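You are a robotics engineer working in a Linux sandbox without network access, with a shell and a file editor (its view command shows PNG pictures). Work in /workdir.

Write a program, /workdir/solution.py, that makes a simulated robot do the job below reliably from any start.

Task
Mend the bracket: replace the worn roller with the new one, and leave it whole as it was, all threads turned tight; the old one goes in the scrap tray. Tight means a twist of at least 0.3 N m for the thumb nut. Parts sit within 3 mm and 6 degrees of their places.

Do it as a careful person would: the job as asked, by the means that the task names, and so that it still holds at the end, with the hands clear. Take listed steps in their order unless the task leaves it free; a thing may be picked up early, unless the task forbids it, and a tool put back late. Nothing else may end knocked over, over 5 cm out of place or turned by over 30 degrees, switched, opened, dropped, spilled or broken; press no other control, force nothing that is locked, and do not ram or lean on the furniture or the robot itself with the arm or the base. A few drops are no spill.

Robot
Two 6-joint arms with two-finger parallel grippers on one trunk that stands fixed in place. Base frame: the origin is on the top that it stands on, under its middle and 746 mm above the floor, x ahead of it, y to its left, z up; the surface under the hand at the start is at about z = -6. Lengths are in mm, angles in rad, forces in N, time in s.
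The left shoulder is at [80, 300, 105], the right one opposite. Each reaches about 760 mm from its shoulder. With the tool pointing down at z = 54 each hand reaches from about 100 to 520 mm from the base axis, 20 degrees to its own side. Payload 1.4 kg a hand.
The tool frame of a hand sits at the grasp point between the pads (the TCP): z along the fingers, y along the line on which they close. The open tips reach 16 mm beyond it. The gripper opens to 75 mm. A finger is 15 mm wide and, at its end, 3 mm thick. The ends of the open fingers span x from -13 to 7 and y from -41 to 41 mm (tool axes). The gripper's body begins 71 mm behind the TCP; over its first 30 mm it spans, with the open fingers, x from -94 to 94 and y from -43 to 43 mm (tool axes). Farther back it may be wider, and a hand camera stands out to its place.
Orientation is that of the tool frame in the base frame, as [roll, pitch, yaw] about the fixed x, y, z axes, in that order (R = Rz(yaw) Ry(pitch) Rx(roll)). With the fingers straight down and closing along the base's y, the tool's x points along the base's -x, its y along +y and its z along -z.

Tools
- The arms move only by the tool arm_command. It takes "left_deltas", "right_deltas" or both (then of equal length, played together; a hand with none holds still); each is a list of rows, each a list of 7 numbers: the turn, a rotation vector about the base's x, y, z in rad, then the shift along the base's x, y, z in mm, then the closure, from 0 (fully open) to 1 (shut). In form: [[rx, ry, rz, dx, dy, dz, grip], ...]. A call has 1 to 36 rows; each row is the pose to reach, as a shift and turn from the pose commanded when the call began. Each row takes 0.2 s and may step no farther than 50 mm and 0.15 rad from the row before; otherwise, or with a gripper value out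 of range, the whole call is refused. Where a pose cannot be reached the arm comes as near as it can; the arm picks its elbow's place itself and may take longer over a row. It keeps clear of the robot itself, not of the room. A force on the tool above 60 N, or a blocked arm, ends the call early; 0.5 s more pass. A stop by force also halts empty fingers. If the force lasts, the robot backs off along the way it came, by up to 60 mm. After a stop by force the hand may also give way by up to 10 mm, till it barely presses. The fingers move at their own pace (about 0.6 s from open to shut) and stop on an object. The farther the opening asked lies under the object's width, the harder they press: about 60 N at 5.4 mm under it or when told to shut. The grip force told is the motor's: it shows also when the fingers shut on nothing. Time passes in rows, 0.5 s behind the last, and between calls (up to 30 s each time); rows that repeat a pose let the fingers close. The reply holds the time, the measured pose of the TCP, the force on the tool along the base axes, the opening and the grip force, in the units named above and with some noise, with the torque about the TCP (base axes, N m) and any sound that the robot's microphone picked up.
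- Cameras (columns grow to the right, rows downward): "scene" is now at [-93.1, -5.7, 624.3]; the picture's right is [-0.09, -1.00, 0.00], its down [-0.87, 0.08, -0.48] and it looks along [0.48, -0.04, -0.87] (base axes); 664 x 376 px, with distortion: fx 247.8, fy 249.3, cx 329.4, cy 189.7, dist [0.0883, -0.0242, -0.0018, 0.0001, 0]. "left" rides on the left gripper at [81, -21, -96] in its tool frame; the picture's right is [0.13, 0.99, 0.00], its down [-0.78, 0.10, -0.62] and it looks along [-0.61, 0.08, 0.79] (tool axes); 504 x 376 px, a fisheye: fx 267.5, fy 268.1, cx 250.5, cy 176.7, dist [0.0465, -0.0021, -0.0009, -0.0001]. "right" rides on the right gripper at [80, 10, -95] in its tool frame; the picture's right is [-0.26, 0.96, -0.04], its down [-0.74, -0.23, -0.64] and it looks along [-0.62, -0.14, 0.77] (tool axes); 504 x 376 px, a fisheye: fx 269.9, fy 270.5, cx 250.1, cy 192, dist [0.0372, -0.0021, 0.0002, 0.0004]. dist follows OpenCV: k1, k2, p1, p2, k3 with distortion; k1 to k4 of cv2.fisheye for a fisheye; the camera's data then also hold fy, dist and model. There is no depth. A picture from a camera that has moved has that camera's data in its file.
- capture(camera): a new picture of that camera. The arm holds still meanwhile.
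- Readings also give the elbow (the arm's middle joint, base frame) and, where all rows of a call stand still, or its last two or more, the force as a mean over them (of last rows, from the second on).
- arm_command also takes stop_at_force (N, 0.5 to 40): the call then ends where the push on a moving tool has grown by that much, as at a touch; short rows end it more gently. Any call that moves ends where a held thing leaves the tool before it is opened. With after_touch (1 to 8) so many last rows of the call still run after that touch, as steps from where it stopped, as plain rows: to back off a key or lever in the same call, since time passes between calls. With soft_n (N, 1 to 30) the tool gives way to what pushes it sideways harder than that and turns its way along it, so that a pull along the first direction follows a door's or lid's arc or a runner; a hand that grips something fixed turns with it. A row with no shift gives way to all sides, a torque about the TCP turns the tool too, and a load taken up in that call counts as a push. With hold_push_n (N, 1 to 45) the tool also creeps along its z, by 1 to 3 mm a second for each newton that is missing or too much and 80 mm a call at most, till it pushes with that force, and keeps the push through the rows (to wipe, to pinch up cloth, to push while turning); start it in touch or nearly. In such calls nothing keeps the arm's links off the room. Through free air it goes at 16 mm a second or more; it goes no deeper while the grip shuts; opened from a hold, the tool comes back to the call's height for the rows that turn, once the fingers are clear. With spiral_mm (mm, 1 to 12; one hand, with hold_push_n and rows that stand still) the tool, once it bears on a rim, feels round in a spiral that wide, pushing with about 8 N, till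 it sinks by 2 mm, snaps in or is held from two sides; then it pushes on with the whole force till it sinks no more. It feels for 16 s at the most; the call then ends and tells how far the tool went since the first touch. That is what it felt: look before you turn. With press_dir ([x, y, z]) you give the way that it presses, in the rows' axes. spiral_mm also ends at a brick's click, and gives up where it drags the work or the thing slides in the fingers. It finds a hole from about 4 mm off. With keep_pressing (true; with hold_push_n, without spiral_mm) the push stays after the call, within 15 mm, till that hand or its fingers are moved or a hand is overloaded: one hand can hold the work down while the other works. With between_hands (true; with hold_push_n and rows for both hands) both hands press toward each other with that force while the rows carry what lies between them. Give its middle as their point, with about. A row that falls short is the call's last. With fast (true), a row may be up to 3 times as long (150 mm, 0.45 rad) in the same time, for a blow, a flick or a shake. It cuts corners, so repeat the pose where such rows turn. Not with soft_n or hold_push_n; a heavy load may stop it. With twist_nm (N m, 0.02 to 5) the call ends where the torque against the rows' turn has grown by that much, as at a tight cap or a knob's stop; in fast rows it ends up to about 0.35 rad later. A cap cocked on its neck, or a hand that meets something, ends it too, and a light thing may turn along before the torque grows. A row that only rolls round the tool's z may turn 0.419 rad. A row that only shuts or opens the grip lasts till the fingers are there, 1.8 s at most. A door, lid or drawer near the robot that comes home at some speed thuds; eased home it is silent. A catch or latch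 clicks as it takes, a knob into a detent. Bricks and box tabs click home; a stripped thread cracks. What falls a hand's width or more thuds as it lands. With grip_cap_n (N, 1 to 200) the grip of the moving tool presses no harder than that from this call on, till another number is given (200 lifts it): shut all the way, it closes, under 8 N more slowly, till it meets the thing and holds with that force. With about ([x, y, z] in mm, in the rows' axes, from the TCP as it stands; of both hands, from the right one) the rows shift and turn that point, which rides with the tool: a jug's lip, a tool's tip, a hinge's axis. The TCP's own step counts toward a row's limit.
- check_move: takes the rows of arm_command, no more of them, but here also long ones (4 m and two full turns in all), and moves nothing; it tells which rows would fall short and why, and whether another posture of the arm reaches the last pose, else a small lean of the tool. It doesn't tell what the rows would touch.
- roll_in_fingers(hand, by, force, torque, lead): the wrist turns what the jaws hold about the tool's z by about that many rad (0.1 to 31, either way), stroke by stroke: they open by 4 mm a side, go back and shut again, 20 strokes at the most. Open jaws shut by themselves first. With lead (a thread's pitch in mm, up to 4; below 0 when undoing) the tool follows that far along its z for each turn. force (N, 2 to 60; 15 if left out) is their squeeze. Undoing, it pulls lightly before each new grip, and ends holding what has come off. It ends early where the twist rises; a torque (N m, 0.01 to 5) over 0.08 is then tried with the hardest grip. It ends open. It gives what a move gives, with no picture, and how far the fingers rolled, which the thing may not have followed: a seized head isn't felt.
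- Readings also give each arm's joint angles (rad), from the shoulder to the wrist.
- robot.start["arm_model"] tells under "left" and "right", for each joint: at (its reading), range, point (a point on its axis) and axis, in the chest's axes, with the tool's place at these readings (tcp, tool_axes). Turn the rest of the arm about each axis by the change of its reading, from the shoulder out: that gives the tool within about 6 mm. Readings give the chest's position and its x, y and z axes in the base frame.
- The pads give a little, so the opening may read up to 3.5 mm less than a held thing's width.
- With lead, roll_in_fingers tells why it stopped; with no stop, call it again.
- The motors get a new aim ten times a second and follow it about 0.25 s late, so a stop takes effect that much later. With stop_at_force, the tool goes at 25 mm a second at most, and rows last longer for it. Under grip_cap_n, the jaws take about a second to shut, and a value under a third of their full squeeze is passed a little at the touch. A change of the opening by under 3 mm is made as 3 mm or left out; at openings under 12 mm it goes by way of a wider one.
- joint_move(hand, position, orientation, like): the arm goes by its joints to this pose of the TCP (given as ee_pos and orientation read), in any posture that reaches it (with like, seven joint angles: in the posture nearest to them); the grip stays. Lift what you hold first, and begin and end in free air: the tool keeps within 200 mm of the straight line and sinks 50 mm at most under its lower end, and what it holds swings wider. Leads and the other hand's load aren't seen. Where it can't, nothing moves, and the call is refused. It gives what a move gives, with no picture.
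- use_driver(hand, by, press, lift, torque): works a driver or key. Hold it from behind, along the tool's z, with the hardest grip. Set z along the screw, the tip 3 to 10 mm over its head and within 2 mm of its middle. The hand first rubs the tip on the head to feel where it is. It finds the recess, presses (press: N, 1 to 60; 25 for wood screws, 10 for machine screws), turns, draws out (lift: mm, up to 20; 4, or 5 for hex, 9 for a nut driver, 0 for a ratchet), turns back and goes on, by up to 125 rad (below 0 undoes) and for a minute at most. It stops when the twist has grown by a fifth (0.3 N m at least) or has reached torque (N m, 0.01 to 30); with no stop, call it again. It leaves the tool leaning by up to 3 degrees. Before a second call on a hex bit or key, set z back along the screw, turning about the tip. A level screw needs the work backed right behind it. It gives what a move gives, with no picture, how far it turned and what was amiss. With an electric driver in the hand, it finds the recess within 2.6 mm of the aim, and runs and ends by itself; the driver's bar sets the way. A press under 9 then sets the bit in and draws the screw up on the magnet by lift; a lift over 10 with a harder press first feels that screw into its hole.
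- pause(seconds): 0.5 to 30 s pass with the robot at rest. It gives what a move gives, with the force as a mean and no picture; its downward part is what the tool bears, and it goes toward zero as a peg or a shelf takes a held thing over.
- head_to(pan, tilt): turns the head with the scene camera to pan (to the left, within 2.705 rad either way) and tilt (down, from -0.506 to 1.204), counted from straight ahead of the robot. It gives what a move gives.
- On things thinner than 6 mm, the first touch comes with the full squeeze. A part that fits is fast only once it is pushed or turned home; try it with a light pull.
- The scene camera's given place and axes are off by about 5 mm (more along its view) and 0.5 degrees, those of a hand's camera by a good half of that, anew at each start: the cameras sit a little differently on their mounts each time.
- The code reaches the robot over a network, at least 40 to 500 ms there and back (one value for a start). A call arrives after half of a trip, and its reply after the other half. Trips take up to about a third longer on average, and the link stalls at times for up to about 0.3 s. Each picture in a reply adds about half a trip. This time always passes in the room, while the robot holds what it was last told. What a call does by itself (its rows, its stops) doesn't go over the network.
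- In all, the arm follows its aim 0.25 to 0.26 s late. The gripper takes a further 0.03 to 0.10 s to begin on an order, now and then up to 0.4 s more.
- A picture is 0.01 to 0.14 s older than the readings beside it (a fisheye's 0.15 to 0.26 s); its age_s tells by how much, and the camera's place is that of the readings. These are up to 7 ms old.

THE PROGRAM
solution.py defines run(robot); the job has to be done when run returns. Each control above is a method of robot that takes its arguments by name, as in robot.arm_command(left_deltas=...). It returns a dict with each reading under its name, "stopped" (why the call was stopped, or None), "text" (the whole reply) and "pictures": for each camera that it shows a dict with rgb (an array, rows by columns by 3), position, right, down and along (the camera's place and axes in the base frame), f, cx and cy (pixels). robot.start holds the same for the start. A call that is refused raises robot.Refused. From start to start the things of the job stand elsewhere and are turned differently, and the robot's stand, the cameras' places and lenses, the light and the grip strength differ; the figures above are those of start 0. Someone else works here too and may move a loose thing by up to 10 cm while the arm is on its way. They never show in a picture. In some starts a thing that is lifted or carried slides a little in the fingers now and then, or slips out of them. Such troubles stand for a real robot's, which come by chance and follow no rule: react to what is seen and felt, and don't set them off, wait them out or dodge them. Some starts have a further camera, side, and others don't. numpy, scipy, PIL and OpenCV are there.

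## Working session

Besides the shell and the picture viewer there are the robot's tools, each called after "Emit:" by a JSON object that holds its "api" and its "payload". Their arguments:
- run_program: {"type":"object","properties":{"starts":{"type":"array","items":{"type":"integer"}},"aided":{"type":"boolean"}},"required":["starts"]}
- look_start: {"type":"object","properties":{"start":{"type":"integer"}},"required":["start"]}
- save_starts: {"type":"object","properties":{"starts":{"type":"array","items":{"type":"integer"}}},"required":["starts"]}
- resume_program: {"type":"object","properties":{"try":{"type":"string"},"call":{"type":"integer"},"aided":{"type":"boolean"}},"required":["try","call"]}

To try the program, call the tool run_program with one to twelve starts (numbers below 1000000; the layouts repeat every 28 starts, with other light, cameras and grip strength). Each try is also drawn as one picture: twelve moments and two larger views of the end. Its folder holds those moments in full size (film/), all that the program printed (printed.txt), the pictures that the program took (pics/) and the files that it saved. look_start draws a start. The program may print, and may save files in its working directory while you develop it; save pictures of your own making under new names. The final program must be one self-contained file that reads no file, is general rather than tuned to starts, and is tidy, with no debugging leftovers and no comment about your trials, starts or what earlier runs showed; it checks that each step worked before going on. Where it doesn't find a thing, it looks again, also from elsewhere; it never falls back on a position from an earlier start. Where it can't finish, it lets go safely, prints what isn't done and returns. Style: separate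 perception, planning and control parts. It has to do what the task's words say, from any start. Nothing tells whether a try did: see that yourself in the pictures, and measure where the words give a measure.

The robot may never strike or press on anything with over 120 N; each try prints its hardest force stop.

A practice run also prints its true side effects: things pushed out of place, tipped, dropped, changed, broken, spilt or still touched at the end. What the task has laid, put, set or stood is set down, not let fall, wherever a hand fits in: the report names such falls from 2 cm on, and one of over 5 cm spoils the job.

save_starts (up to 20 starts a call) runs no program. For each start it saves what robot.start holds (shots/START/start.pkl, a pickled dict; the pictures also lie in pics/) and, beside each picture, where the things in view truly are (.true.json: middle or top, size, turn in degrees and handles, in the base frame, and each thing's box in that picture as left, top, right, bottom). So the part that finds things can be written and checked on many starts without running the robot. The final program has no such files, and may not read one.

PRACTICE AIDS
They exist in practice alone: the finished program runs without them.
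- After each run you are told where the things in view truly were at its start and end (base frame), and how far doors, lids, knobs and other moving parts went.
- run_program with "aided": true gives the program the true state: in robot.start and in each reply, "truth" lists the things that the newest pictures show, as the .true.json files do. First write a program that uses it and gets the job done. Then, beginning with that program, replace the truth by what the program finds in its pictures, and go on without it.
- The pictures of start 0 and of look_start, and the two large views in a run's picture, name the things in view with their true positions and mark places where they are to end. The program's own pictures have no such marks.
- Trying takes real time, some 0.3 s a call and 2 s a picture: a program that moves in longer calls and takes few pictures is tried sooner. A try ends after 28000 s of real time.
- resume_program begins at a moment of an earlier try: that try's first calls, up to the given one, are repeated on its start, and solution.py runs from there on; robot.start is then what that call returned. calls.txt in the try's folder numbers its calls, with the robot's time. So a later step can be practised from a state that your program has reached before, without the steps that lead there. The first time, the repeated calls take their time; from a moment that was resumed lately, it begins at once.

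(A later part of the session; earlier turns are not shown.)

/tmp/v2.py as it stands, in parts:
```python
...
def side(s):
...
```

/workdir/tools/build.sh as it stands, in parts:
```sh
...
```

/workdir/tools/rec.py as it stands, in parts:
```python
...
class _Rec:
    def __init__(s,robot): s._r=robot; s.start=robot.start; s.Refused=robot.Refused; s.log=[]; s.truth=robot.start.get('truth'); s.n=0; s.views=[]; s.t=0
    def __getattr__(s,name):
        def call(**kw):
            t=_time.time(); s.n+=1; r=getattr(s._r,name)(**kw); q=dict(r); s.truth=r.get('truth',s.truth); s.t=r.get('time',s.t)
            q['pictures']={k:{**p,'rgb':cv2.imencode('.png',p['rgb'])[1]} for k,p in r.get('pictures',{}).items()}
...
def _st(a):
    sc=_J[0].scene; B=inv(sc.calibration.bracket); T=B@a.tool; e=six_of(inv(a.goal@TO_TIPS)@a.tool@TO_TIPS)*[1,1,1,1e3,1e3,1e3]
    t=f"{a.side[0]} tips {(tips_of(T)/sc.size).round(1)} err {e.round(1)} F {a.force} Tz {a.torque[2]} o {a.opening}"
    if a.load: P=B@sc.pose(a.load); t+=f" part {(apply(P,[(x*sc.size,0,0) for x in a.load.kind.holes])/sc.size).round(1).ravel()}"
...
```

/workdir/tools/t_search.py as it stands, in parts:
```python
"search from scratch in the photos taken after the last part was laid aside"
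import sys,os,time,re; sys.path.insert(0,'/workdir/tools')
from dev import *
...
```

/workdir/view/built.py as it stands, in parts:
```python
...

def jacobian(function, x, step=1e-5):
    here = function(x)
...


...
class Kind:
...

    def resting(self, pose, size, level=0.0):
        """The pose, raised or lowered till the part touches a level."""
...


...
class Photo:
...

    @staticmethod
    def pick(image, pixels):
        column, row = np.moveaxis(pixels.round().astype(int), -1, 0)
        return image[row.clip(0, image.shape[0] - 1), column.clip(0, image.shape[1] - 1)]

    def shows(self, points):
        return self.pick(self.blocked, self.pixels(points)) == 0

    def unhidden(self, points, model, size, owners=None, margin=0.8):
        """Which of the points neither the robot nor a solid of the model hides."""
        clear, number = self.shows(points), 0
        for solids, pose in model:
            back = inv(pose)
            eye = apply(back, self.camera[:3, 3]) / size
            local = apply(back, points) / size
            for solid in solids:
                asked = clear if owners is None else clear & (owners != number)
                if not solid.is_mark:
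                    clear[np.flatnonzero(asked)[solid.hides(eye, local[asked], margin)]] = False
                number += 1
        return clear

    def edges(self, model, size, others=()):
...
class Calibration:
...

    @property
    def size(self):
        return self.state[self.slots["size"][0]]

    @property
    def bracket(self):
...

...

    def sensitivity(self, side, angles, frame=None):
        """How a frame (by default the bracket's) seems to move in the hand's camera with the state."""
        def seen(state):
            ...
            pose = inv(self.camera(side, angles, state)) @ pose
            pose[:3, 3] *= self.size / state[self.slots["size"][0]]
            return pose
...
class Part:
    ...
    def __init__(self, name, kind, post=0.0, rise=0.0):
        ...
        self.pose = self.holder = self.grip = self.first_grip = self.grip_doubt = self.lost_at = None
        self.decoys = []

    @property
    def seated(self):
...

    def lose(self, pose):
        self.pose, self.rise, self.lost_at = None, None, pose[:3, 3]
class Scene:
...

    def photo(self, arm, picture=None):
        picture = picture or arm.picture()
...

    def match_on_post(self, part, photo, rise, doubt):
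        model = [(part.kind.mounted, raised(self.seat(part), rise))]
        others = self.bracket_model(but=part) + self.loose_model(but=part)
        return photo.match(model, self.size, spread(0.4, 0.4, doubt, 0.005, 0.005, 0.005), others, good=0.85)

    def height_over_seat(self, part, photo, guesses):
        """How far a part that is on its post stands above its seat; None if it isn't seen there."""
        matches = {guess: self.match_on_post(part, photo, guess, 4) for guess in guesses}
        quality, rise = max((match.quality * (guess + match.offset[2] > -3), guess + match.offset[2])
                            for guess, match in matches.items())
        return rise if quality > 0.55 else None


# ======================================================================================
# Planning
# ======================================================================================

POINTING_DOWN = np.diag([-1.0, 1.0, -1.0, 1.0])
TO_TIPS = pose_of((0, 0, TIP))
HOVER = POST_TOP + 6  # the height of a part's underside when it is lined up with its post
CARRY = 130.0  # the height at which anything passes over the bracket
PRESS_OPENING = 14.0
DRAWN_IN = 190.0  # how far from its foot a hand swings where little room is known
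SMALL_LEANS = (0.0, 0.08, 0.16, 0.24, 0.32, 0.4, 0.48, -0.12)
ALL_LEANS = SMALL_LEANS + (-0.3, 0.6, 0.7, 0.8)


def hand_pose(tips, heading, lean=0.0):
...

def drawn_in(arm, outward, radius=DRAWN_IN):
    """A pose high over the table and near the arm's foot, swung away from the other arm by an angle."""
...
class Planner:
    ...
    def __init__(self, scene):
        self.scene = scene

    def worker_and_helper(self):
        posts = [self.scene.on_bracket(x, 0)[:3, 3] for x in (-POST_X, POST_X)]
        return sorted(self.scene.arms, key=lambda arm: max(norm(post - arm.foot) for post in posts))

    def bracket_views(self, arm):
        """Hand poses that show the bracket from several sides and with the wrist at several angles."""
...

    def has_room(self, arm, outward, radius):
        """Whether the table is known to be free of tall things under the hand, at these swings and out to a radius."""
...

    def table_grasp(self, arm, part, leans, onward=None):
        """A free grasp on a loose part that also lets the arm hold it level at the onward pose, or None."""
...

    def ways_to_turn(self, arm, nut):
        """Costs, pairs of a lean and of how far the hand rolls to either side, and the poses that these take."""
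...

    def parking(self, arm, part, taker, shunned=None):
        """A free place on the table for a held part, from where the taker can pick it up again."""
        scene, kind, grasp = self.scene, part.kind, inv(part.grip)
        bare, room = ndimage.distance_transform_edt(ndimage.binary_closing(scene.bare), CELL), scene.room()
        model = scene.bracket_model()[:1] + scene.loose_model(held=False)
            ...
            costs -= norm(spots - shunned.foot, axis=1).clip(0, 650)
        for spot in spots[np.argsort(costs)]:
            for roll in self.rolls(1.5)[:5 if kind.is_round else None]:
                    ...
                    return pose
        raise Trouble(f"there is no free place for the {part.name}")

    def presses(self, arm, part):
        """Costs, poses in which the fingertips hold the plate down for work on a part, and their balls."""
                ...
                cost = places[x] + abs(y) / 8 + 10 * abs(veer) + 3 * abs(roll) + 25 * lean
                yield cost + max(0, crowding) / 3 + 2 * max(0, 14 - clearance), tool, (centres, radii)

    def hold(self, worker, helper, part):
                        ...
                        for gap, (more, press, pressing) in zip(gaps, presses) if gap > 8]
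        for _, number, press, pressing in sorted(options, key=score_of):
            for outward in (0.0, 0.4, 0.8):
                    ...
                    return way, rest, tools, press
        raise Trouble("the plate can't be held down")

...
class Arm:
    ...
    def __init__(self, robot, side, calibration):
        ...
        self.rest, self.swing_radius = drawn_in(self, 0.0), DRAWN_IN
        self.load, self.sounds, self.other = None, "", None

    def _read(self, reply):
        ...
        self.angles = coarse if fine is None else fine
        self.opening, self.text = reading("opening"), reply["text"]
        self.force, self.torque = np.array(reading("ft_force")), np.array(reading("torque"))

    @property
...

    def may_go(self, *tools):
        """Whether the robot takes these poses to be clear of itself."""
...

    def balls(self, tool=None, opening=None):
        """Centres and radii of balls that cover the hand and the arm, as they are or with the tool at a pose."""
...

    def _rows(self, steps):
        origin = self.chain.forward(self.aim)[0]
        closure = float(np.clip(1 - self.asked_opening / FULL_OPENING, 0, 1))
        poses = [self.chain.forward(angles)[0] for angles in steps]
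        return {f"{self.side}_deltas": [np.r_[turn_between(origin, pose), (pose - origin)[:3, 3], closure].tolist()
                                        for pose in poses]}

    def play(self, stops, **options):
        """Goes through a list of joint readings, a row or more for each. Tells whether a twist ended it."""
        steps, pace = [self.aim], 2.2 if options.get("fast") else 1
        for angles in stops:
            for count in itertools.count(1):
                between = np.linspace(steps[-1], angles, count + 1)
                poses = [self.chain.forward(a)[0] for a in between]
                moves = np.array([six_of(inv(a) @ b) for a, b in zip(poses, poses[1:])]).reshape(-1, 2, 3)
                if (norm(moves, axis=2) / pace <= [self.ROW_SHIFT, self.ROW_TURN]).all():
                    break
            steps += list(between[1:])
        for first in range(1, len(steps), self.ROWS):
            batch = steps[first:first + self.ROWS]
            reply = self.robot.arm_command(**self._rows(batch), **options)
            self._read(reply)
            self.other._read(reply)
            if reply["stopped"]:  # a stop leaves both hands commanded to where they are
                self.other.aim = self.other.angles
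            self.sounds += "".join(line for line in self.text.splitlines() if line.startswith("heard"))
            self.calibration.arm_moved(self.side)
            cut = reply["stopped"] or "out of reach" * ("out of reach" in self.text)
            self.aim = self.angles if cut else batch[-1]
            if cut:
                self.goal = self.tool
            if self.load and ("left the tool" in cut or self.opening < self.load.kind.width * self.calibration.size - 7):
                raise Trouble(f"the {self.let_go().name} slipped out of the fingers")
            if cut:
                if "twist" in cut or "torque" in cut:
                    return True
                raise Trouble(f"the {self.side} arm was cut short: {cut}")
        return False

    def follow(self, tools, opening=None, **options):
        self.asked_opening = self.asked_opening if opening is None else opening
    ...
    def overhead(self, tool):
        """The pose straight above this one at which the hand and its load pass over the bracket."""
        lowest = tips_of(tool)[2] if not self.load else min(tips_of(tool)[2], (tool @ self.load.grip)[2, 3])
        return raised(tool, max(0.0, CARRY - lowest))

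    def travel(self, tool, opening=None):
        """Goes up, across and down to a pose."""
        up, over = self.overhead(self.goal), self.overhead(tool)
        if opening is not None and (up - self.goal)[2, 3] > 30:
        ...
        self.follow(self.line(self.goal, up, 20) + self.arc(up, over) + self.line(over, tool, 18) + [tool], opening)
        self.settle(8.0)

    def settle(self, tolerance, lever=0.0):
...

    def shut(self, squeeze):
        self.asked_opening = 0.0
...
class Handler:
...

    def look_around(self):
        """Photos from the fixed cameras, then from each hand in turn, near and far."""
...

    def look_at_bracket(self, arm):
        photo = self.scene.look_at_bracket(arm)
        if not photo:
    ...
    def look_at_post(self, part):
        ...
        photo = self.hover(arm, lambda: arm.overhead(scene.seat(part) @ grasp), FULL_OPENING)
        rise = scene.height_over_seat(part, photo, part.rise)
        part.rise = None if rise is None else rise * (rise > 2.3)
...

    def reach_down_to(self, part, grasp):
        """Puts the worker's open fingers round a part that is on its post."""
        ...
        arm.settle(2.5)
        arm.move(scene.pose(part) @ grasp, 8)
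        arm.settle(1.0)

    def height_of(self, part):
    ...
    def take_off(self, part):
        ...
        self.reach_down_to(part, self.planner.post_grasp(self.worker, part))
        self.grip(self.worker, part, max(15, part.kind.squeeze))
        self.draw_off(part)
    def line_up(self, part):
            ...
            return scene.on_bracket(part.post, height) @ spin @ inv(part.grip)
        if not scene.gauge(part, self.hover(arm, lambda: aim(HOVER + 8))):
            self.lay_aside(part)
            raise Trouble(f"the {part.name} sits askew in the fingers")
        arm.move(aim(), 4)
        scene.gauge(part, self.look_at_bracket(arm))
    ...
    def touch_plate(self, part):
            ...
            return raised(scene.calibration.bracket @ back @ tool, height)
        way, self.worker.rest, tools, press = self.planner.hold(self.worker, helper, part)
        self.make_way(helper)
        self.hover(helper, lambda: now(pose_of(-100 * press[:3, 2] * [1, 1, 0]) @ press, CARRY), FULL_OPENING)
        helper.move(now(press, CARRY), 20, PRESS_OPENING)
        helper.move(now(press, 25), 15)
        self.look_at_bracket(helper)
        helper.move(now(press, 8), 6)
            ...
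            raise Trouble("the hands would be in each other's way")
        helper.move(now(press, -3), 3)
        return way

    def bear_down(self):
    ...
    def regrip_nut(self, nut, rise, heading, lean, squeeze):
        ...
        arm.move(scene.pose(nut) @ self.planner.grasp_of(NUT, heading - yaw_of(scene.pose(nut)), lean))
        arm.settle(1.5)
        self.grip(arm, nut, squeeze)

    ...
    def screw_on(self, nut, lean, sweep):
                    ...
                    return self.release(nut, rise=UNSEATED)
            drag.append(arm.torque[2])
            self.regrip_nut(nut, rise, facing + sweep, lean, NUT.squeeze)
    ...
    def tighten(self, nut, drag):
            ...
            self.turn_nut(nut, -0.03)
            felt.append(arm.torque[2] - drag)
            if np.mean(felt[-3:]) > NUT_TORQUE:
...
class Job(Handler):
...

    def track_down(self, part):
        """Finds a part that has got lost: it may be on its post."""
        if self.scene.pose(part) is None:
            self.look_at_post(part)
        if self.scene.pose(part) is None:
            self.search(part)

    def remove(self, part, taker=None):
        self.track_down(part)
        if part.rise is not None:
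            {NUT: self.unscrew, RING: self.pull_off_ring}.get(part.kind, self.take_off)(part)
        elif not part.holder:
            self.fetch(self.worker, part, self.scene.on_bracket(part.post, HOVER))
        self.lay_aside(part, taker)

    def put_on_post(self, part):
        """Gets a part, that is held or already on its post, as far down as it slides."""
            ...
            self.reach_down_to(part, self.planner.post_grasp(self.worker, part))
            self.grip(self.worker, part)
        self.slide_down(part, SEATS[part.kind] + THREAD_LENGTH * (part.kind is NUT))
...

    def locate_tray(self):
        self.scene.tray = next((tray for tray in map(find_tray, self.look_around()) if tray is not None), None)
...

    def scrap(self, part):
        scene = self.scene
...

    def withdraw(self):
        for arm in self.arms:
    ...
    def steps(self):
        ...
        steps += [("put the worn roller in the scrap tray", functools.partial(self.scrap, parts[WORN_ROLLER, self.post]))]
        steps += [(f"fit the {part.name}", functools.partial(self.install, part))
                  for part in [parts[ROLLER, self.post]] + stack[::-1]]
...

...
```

```bash
cd /workdir && cat > /tmp/e1.py <<'E'
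import sys; sys.path.insert(0,'/workdir/tools')
from ed import *
# geometry
rep('''def jacobian(function''','''def is_near(pose, other, distance):
    return norm((pose - other)[:3, 3]) < distance and norm(turn_between(pose, other)) < 0.3


def jacobian(function''')
between('''    def sensitivity(self''','''            pose[:3, 3] *= self.size''','''    def sensitivity(self, side, angles):
        """How the bracket seems to move in the hand's camera with the state."""
        def seen(state):
            pose = inv(self.camera(side, angles, state)) @ flat_pose(*state[self.slots["bracket"]])
''')
# scene
between('''    def match_on_post(''',None,'''    def match_on_post(self, part, photo, rise, doubt):
        model = [(part.kind.mounted, raised(self.seat(part), rise))]
        others = self.bracket_model(but=part) + self.loose_model(but=part)
        tilt = 0.02 if rise else 0.005
        return photo.match(model, self.size, spread(0.4, 0.4, doubt, tilt, tilt, 0.005), others, good=0.85)

    def height_over_seat(self, part, photo):
        """How far a part that is on its post stands above its seat; None if it isn't seen there."""
        best = 0.55, None
        for guess in np.arange(0, POST_TOP - SEATS[part.kind], 8):
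            if best[0] < 0.8:
                match = self.match_on_post(part, photo, guess, 4)
                rise = guess + match.offset[2]
                best = max(best, ((match.quality - 0.15 * bool(guess)) * (rise > -3), rise), key=score_of)
        return best[1]

    def missing_under(self, part, photo):
        """The part on which this one is to lie, if a photo shows that it is gone."""
        below = [other for other in self.parts.values() if other.seated and other.post == part.post]
        for other in sorted(below, key=lambda other: SEATS[other.kind])[-1:]:
            match = self.match_on_post(other, photo, 0, 2)
            if match.count >= 15 and match.quality < 0.25:
                return other
        return None


''')
rep('''    def photo(self, arm, picture=None):''','''    def in_tray(self, part):
        return part.pose is not None and (np.abs((inv(self.tray) @ part.pose)[:2, 3]) < TRAY[0].core).all()

    def photo(self, arm, picture=None):''')
# planner
rep('''def drawn_in(arm''','''def lean_of(tool):
    return np.arctan2(tool[:3, 2] @ along(heading_of(tool)), -tool[2, 2])


def drawn_in(arm''')
rep('''        self.scene = scene

    def worker_and_helper''','''        self.scene = scene
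        self.failed_presses = []

    def worker_and_helper''')
between('''    def bracket_views(''','''    def has_room(''','''    @staticmethod
    def view(arm, point, height, roll):
        """A hand pose that shows a point on the table."""
        facing, distance = bearing(point - arm.foot), norm((point - arm.foot)[:2])
        beyond = max(0, distance - 420)
        tips = arm.foot + along(facing) * np.clip(distance, 200, 420) + UP * height
        return hand_pose(tips, facing + roll / (1 + beyond / 80), min(0.45, beyond / 300))

    def bracket_views(self, arm):
        """Hand poses that show the bracket from several sides and with the wrist at several angles."""
        for x, height, roll in ((0, 145, 0), (70, 150, -0.8), (60, 138, 0.7), (-70, 150, 1.1), (-80, 138, -0.6)):
            yield self.view(arm, self.scene.on_bracket(x, 0)[:3, 3], height, roll)

    def views_of(self, arm, point):
        """Hand poses, clear of tall things, that show a place from several sides."""
        room, back = self.scene.room(), -along(bearing(point - arm.foot))
        for roll in (0, 1.2, -1.2):
            tools = (self.view(arm, point + back * short, 140, roll) for short in (20, 60, 100))
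            yield from itertools.islice((tool for tool in tools if at_cells(room, apply(tool, KNUCKLE)) > 0
                                         and tips_of(tool)[0] > 0 and arm.may_go(tool)), 1)

''')
rep('''HOVER = POST_TOP''','''KNUCKLE = (-94, 0, -90)  # where the gripper's body stands out farthest, in the tool frame
HOVER = POST_TOP''')
between('''    def table_grasp(''','''    def ways_to_turn(''','''    def suits(self, arm, part, onward):
        """Whether an arm holds a part so that it can bring it to a pose."""
        return part.holder is arm and abs(lean_of(inv(part.grip))) < 0.55 and \\
            self.setting(arm, part.kind, inv(part.grip), onward)[1] < 0.2

    def upright_grasps(self, arm, part, onward):
        """Costs and grasps with which the arm can also hold the part at the onward pose, if there is one."""
        @functools.cache
        def misfit(turn, lean):
            return 0 if onward is None else self.setting(arm, kind, self.grasp_of(kind, turn, lean), onward, 1.0)[1]
        kind = part.kind
        for lean in ALL_LEANS if onward is None else SMALL_LEANS:
            for rank, turn in enumerate(self.turns(arm, kind, part.pose)):
                strain = misfit(0 if kind.is_round else turn, lean)
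                if strain < 0.15:
                    yield 20 * strain + abs(lean) + rank / 40, self.grasp_of(kind, turn, lean)

    def righting_grasps(self, arm, part):
        """Costs and grasps on a round part that has tipped over; the best come most nearly from its top."""
        pose, on_side = part.pose, abs(part.pose[2, 2]) < 0.5
        middle = apply(pose, part.kind.middle * self.scene.size)
        facing, rolls = (bearing(pose[:3, 2]), (0, np.pi)) if on_side else (bearing(middle - arm.foot), self.rolls())
        for roll, lean in itertools.product(rolls, (0.7, -0.7, 0.55, -0.55) + (0,) * int(on_side)):
            grasp = inv(pose) @ hand_pose(middle, facing + roll, lean) @ pose_of(3 * UP)
            yield abs(lean_of(grasp)), grasp

    def table_grasp(self, arm, part, onward=None):
        """A free grasp on a loose part, or None."""
        room, options = self.scene.room(), []
        if is_upright(part.pose):
            grasps = self.upright_grasps(arm, part, onward)
        else:
            grasps = self.righting_grasps(arm, part) if onward is None else []
        for cost, grasp in grasps:
            tool = part.pose @ grasp
            crowding = max(0, 30 - at_cells(room, apply(tool, KNUCKLE)))
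            clearance = self.clearance(arm, tool, min(FULL_OPENING, part.kind.width + 14), part)
            if clearance > 1:
                options.append((cost + crowding / 100 + 1 / min(clearance, 12), grasp))
        for _, grasp in sorted(options, key=score_of):
            if arm.misfit(part.pose @ grasp) == 0 and arm.may_go(raised(part.pose @ grasp, 40), part.pose @ grasp):
                return grasp
        return None

''')
between('''    def parking(''','''        bare, room = ''','''    def lie(self, part):
        """How to set a held part down, with its grip over the origin: as nearly upright as the hand can lean,
        or else on its side. Also the wrist's rolls, the best first."""
        grasp, centred = inv(part.grip), flat_pose(-part.kind.grip_point[0] * self.scene.size, 0)
        lean = lean_of(grasp)
        if abs(lean) < 0.83:
            return centred, self.rolls(1.5)[:5 if part.kind.is_round else None]
        hand_lean = np.clip(lean - np.sign(lean) * np.pi / 2 * (abs(lean) > 1.1), -0.65, 0.65)
        return pose_of(turn=grasp[:3, 1] * (lean - hand_lean)) @ centred, self.rolls(1.5)[::-1]

    def parking(self, arm, part, taker, shunned=None):
        """A free place on the table for a held part, from where the taker can pick it up again."""
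        scene, kind, grasp = self.scene, part.kind, inv(part.grip)
        lie, rolls = self.lie(part)
''')
between('''        for spot in spots[np.argsort(costs)]:''','''        raise Trouble(f"there is no free place for the {part.name}")

    def presses''','''        for spot, roll in itertools.product(spots[np.argsort(costs)], rolls):
            yaw = bearing(spot - arm.foot) + roll - heading_of(grasp)
            pose = kind.resting(flat_pose(*spot[:2], yaw) @ lie, scene.size)
            tool = pose @ grasp
            if at_cells(free, apply(pose, kind.hull * scene.size)).min() > 22 and \\
                    at_cells(room, apply(tool, KNUCKLE)) > 10 and \\
                    self.clearance(arm, tool, kind.width + 14, part) > 14 and \\
                    arm.misfit(tool) == 0 and arm.may_go(raised(tool, 40), tool):
                return pose
''')
rep('''                yield cost + max(0, crowding) / 3''','''                cost += 40 * sum(norm(tool - other) < 15 for other in self.failed_presses)
                yield cost + max(0, crowding) / 3''')
between('''        for _, number, press, pressing in sorted(options, key=score_of):''','''        raise Trouble("the plate can't be held down")''','''        for (_, number, press, pressing), outward in itertools.product(sorted(options, key=score_of), (0.0, 0.4, 0.8)):
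            (_, way, tools), rest = ways[number], drawn_in(worker, outward)
            above = [raised(press, CARRY), raised(press, CARRY / 2)]
            closer = pose_of(8 * (along(bearing(tips_of(tools[0]) - apply(press, -100 * UP))) + UP)) @ press
            if gap_between(route(number, outward), pressing) > 8 and \\
                    gap_between(worker.balls(rest), balls(helper, above)) > 30 and \\
                    worker.may_go_beside(rest, tools, closer):
                return way, rest, tools, press
''')
# arm
rep('''        self.load, self.sounds, self.other = None, "", None''','''        self.load, self.sounds, self.other, self.fell_short = None, "", None, False''')
between('''    def may_go(self''','''    def balls(self''','''    def _route(self, tool):
        return [self.goal] + self.arc(self.overhead(self.goal), self.overhead(tool))[::5]

    def may_go(self, *tools):
        """Whether the robot takes these poses, and the way to them, to be clear of itself."""
        return self._accepts(self._route(tools[0]) + list(tools))

    def may_go_beside(self, rest, tools, other_tool):
        """The same, once the other hand has gone to a pose while this one waits at a rest."""
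        route = self.other._route(other_tool) + [other_tool]
        return self._accepts([rest] * len(route) + tools, route + [other_tool] * len(tools))

''')
between('''    def _rows(self''','''    @staticmethod
    def line(''','''    def _rows(self, steps):
        origin, rows, last = self.chain.forward(self.aim)[0], [], np.zeros(3)
        closure = float(np.clip(1 - self.asked_opening / FULL_OPENING, 0, 1))
        for angles in steps:
            pose = self.chain.forward(angles)[0]
            turn = turn_between(origin, pose)
            last = turn * (1 - 2 * np.pi / norm(turn)) if norm(turn - last) > np.pi else turn
            rows.append(np.r_[last, (pose - origin)[:3, 3], closure].tolist())
        return {f"{self.side}_deltas": rows}

    def _steps(self, stops, pace):
        """Joint readings, one for each row, that lead through the stops."""
        steps = [self.aim]
        for angles in stops:
            for count in itertools.count(1):
                between = np.linspace(steps[-1], angles, count + 1)
                poses = [self.chain.forward(a)[0] for a in between]
                moves = np.array([six_of(inv(a) @ b) for a, b in zip(poses, poses[1:])]).reshape(-1, 2, 3)
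                if (norm(moves, axis=2) / pace <= [self.ROW_SHIFT, self.ROW_TURN]).all():
                    break
            steps += list(between[1:])
        return steps[1:]

    def play(self, stops, **options):
        """Goes through a list of joint readings. Tells whether a twist ended it."""
        steps = self._steps(np.clip(stops, *self.chain.limits.T), 2.2 if options.get("fast") else 1)
        for first in range(0, len(steps), self.ROWS):
            batch = steps[first:first + self.ROWS]
            reply = self.robot.arm_command(**self._rows(batch), **options)
            self._read(reply)
            self.other._read(reply)
            self.calibration.arm_moved(self.side)
            self.sounds += "".join(line for line in reply["text"].splitlines() if line.startswith("heard"))
            self.aim, self.fell_short, stop = batch[-1], "out of reach" in reply["text"], reply["stopped"] or ""
            if stop:  # both hands are now commanded to where they are
                self.aim, self.other.aim, self.goal = self.angles, self.other.angles, self.tool
            part = self.load
            if part and ("left the tool" in stop or self.opening < part.span * self.calibration.size - 7):
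                part.lose(self.tool @ part.grip)
                self.let_go()
                raise Trouble(f"the {part.name} slipped out of the fingers")
            if "twist" in stop or "torque" in stop:
                return True
            if stop:
                raise Trouble(f"the {self.side} arm was stopped: {stop}")
        return False

    def follow(self, tools, opening=None, **options):
        self.asked_opening = self.asked_opening if opening is None else opening
        stops = [self.reach(pose_of(self.trim[:3]) @ turned(tool, self.trim[3:], tips_of(tool))) for tool in tools]
        self.goal = tools[-1]
        twisted = self.play(stops, **options)
        if self.fell_short and np.abs(self.aim - self.angles).max() > 0.08:
            self.goal = self.tool
            self.play([self.angles])
            raise Trouble(f"the {self.side} arm falls short of its goal")
        return twisted

''')
rep('''        self.opening, self.text = reading("opening"), reply["text"]
        self.force, self.torque = np.array(reading("ft_force")), np.array(reading("torque"))
''','''        self.opening, self.twist = reading("opening"), reading("torque")[2]
''')
between('''        lowest = tips_of(tool)[2] if not self.load''','''    def travel(''','''        lowest = tips_of(tool)[2]
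        if self.load:
            lowest = min(lowest, apply(tool @ self.load.grip, self.load.kind.hull * self.calibration.size)[:, 2].min())
        return raised(tool, max(0.0, CARRY - lowest))

''')
rep('''        self.settle(8.0)
''','''        if not self.load and self.aim[3] > max(self.angles[3] + 0.03, self.chain.limits[3, 1] - 0.05):
            self.chain.limits[3, 1] = max(self.angles[3] + 0.005, 1.4)  # the wrist has met its stop early
        self.settle(8.0)
''')
between('''    def shut(self''',None,'''    def shut(self, squeeze, opening):
        self.asked_opening = max(0.0, opening)
        self.play([self.aim], grip_cap_n=squeeze)

    def open(self, opening):
        self.asked_opening = opening
        self.play([self.aim])

    def let_go(self):
        part, self.load = self.load, None
        part.holder = None
        self.open(part.kind.width + 12)


''')
rep('''    def lose(self, pose):''','''    @property
    def span(self):
        return self.kind.span(inv(self.grip))

    def lose(self, pose):''')
rep('drag.append(arm.torque[2])','drag.append(arm.twist)'); rep('felt.append(arm.torque[2] - drag)','felt.append(arm.twist - drag)')
# handler
between('''    def look_around(self):''','''    def look_at_bracket(self, arm):
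        photo = self.scene''','''    def look_from(self, arm, tool):
        self.make_way(arm)
        arm.travel(tool, None if arm.load else FULL_OPENING)
        return self.scene.chart_table(self.scene.photo(arm))

    def look_around(self):
        """Photos from the fixed cameras, then from each hand in turn, near and far."""
        yield from map(self.scene.chart_table, self.scene.fixed_photos())
        for radius, arm in itertools.product((DRAWN_IN, 315), (self.worker, self.helper)):
            for tool in self.planner.table_views(arm, radius):
                yield self.look_from(arm, tool)
            yield from map(self.scene.chart_table, self.scene.fixed_photos())

    def look_at(self, point):
        """Photos of a place from close by."""
        arm = min(self.arms, key=lambda arm: norm(point - arm.foot) - 150 * (arm is self.worker))
        self.make_way(arm)
        for tool in self.planner.views_of(arm, point):
            yield self.look_from(arm, tool)

''')
between('''        rise = scene.height_over_seat(part, photo, part.rise)''','''    def reach_down_to(''','''        rise = scene.height_over_seat(part, photo)
        part.rise = None if rise is None else rise * (rise > 2.3)

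    def search(self, part):
        """Finds a loose part: near where it was lost, or wherever a patch of its colour shows from afar."""
        scene, visited = self.scene, []

        def is_at(point):
            if point is None or any(norm((point - other)[:2]) < 60 for other in visited):
                return False
            visited.append(point)
            return any(scene.spot(part, photo) for photo in self.look_at(point))

        def shows(photo):
            leads = (photo.on_level(pixel, level) for pixel, level, _ in scene.hints(part, photo))
            return scene.spot(part, photo) or any(map(is_at, list(leads)[:2]))
        if not (is_at(part.lost_at) or any(map(shows, self.look_around()))):
            part.decoys.clear()
            part.lose(scene.seat(part))
            raise Trouble(f"the {part.name} can't be found")

    def grip(self, arm, part, squeeze=None):
        """Settles the open fingers round a part, shuts them and notes how it sits in them."""
        kind, size, pose = part.kind, self.scene.size, self.scene.pose(part)
        for _ in range(3):
            arm.settle(1.5 if kind is NUT else 1.0)
            span = kind.span(inv(pose) @ arm.tool) * size
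            arm.shut(squeeze or kind.squeeze, span - kind.give)
            grasp = inv(pose) @ arm.tool
            height = tips_of(grasp)[2]
            too_low = part.rise is not None and height < 0.5
            too_high = is_upright(pose) and height > kind.body_top * size - 2.2
            if not (too_low or too_high) and -5.5 < arm.opening - span < 2.5:
                return part.take(arm, kind.pinched(grasp, size))
            arm.open(kind.width + 14)
        part.lose(pose)
        raise Trouble(f"the fingers missed the {part.name}")

    def release(self, part, pose=None, rise=None):
        part.lose(self.scene.pose(part))
        part.pose, part.rise = pose, rise
        part.holder.let_go()

    def pick_up(self, arm, part, onward=None):
        """Picks up a loose part, following it if it has been moved. False if no grasp serves."""
        scene, kind = self.scene, part.kind
        for _ in range(6):
            if part.pose is None:
                self.search(part)
            self.make_way(arm)
            planned, grasp = part.pose, self.planner.table_grasp(arm, part, onward)
            if grasp is None:
                return False
            arm.travel(raised(planned @ grasp, 70), FULL_OPENING)
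            if not scene.spot(part, scene.photo(arm)):
                part.decoys.append(planned[:3, 3])
                part.lose(planned)
            elif is_near(part.pose, planned, 8):
                planned, tool = part.pose, part.pose @ grasp
                top = apply(planned, kind.body_hull * scene.size)[:, 2].max()
                arm.move(raised(tool, top + 8 - tips_of(tool)[2]), 12, kind.width + 14)
                arm.settle(2.0)
                if scene.spot(part, scene.photo(arm)) and is_near(part.pose, planned, 6):
                    arm.move(part.pose @ inv(planned) @ arm.goal)
                    arm.move(part.pose @ grasp, 5)
                    self.grip(arm, part)
                    arm.move(raised(arm.goal, 20), 7)
                    return True
        raise Trouble(f"the {part.name} isn't where it was seen")

    def set_down(self, part, pose):
        """Lowers a held part till it bears on what is under the pose, lets it go and sees that it stays."""
        arm, scene, kind = part.holder, self.scene, part.kind
        arm.move(raised(pose, 18) @ inv(part.grip), 18)
        scene.gauge(part, scene.photo(arm))
        arm.move(raised(pose, 7) @ inv(part.grip), 6)
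        arm.settle(2.0)
        for depth in (4, 7, 10):
            arm.move(raised(pose, -depth) @ inv(part.grip), 3)
            if scene.pose(part)[2, 3] > pose[2, 3] - depth + 1.5:
                break
        rest = scene.pose(part)
        level = apply(rest, kind.hull * scene.size)[:, 2].min()
        arm.move(raised(arm.goal, 2))
        self.release(part, kind.resting(levelled(rest), scene.size, level) if is_upright(rest) else rest)
        arm.move(raised(arm.goal, 45), 12)
        if not scene.spot(part, scene.photo(arm)):
            part.lose(rest)
            raise Trouble(f"the {part.name} didn't stay where it was put")

    def lay_aside(self, part, taker=None):
        """Sets a held part down on a free place of the table."""
        arm, scene = part.holder, self.scene
        self.make_way(arm)
        for _ in range(5):
            pose = self.planner.parking(arm, part, taker or arm, None if taker else self.helper)
            arm.travel(arm.overhead(pose @ inv(part.grip)))
            if scene.is_free(part.kind, pose, scene.photo(arm)):
                return self.set_down(part, pose)
        raise Trouble(f"there is no free place for the {part.name}")

    def fetch(self, arm, part, onward):
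        """Gets a loose part into an arm's fingers, by way of other places on the table if need be."""
        for _ in range(6):
            if self.planner.suits(arm, part, onward):
                return
            if part.holder:
                self.lay_aside(part, arm)
            if not self.pick_up(arm, part, onward):
                hands = sorted(self.arms, key=lambda hand: norm(part.pose[:3, 3] - hand.foot))
                if not any(self.pick_up(hand, part) for hand in hands):
                    part.decoys.append(part.pose[:3, 3])
                    part.lose(part.pose)
                    break
        raise Trouble(f"the {part.name} is out of reach")

''')
rep('''        arm.move(scene.pose(part) @ grasp, 8)
        arm.settle(1.0)
''','''        arm.move(scene.pose(part) @ grasp, 8)
''')
rep('''        arm.settle(1.5)
        self.grip(arm, nut, squeeze)''','''        self.grip(arm, nut, squeeze)''')
rep('self.grip(self.worker, part, max(15, part.kind.squeeze))','self.grip(self.worker, part)')
between('''        if not scene.gauge(part, self.hover(arm, lambda: aim(HOVER + 8))):''','''        arm.move(aim(), 4)''','''        photo = self.hover(arm, lambda: aim(HOVER + 8))
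        if not scene.gauge(part, photo):
            part.is_askew = True
            raise Trouble(f"the {part.name} sits askew in the fingers")
        gone = scene.missing_under(part, photo)
        if gone:
            gone.lose(scene.seat(gone))
            raise Trouble(f"the {gone.name} has left its post")
''')
rep('''        self.decoys = []

''','''        self.decoys, self.is_askew = [], False

''')
rep('''    def lose(self, pose):''','''    def take(self, arm, grasp):
        self.grip = self.first_grip = inv(grasp)
        self.grip_doubt = spread(1.0, 0.3, 0.5, 0.005, 0.008, 1e-4 if self.kind.is_round else 0.006)
        self.holder, self.pose, self.rise, self.is_askew, arm.load = arm, None, None, False, self

    def lose(self, pose):''')
rep('''        return part.holder is arm and abs(lean''','''        return part.holder is arm and not part.is_askew and abs(lean''')
rep('''    def resting(self''','''    def pinched(self, grasp, size):
        """A tool's pose in the part's frame once the fingers have squared and centred it."""
        across, point = grasp[:3, 1], np.r_[self.grip_point[:2], self.middle[2]] * size
        axis = across * ([1, 1, 0] if self.is_round else np.abs(across) == np.abs(across).max())
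        axis /= norm(axis)
        grasp = turned(grasp, np.cross(across, axis) / np.sinc(np.arccos(min(across @ axis, 1)) / np.pi), point)
        grasp = pose_of(axis * (axis @ (point - grasp[:3, 3]))) @ grasp
        return flat_pose(0, 0, np.pi / 2 - bearing(axis)) @ grasp if self.is_round else grasp

    def resting(self''')
rep('''        way, self.worker.rest, tools, press = self.planner.hold(self.worker, helper, part)
        self.make_way(helper)
''','''        self.make_way(helper)
        way, self.worker.rest, tools, press = self.planner.hold(self.worker, helper, part)
        self.planner.failed_presses.append(press)
        self.make_way(helper)
''')
rep('''        helper.move(now(press, -3), 3)
''','''        helper.move(now(press, -3), 3)
        self.planner.failed_presses.pop()
''')
between('''    def track_down(self''','''    def remove(self''','''    def track_down(self, part):
        """Frees the hands of other things and finds a part that has got lost; it may be on its post."""
        for arm in self.arms:
            if arm.load not in (None, part):
                self.lay_aside(arm.load)
        if self.scene.pose(part) is None and self.scene.over_plate(part.lost_at):
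            self.look_at_post(part)
        if self.scene.pose(part) is None:
            self.search(part)

''')
rep('''    def remove(self, part, taker=None):''','''    def remove(self, part):''')
rep('''        self.lay_aside(part, taker)

    def put_on_post''','''        self.lay_aside(part)

    def put_on_post''')
rep('''    def locate_tray(self):''','''    def build_up(self, parts):
        for part in parts:
            if not part.seated:
                self.install(part)

    def locate_tray(self):''')
between('''    def scrap(self, part):''','''    def withdraw(self):''','''    def lay_in_tray(self, part):
        scene = self.scene
        arm = min(self.arms, key=lambda arm: norm(scene.tray[:3, 3] - arm.foot))
        self.fetch(arm, part, raised(scene.tray, TRAY_FLOOR))
        for _ in range(3):
            self.make_way(arm)
            pose = self.planner.setting(arm, part.kind, inv(part.grip), raised(scene.tray, TRAY_FLOOR))[0]
            arm.travel(arm.overhead(pose @ inv(part.grip)))
            if scene.spot_tray(scene.photo(arm)) and norm((scene.tray - pose)[:2, 3]) < 25:
                pose[:2, 3] = scene.tray[:2, 3]
                arm.move(arm.overhead(pose @ inv(part.grip)))
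                return self.set_down(part, pose)
            self.go_to_rest(arm)
            self.locate_tray()
        raise Trouble("the scrap tray isn't where it was seen")

    def scrap(self, part):
        if self.scene.tray is None:
            self.locate_tray()
        self.track_down(part)
        if part.rise is not None:
            self.take_off(part)
        if not self.scene.in_tray(part):
            self.lay_in_tray(part)
        if not self.scene.in_tray(part):
            raise Trouble(f"the {part.name} isn't in the scrap tray")

''')
rep('''        steps += [(f"fit the {part.name}", functools.partial(self.install, part))
                  for part in [parts[ROLLER, self.post]] + stack[::-1]]
''','''        stack = [parts[ROLLER, self.post]] + stack[::-1]
        steps += [(f"fit the {part.name}", functools.partial(self.build_up, stack[:number + 1]))
                  for number, part in enumerate(stack)]
''')
E
python /tmp/e1.py && python - <<'E'
s=open('/workdir/tools/rec.py').read()
s=s.replace("F {a.force} Tz {a.torque[2]}","F {_R[0].last.get(a.side+'_ft_force')} Tz {a.twist} g {_R[0].last.get(a.side+'_grip_force')}")
s=s.replace("s.t=r.get('time',s.t)","s.t=r.get('time',s.t); s.last=r if 'left_opening' in r else s.last").replace("s.views=[]; s.t=0","s.views=[]; s.t=0; s.last=robot.start")
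s+="Part.is_askew=False\nPart.lost_at=None\nPlanner.failed_presses=[]\nArm.fell_short=False\nArm.twist=0\n"
open('/workdir/tools/rec.py','w').write(s)
E
tools/build.sh; python -m pyflakes <(cat src/*.py) 2>&1 | head; awk 'length>120{print FILENAME": "FNR": "length}' src/*.py
```

```text
python3.13: No module named pyflakes
src/c_parts.py: 69: 122
src/d_photo.py: 235: 121
src/f_overhead.py: 37: 123
src/f_overhead.py: 63: 121
src/g_scene.py: 170: 121
src/g_scene.py: 178: 126
src/g_scene.py: 186: 131
src/g_scene.py: 256: 122
src/h_plan.py: 275: 122
src/n_job.py: 359: 126
src/n_job.py: 545: 122
```

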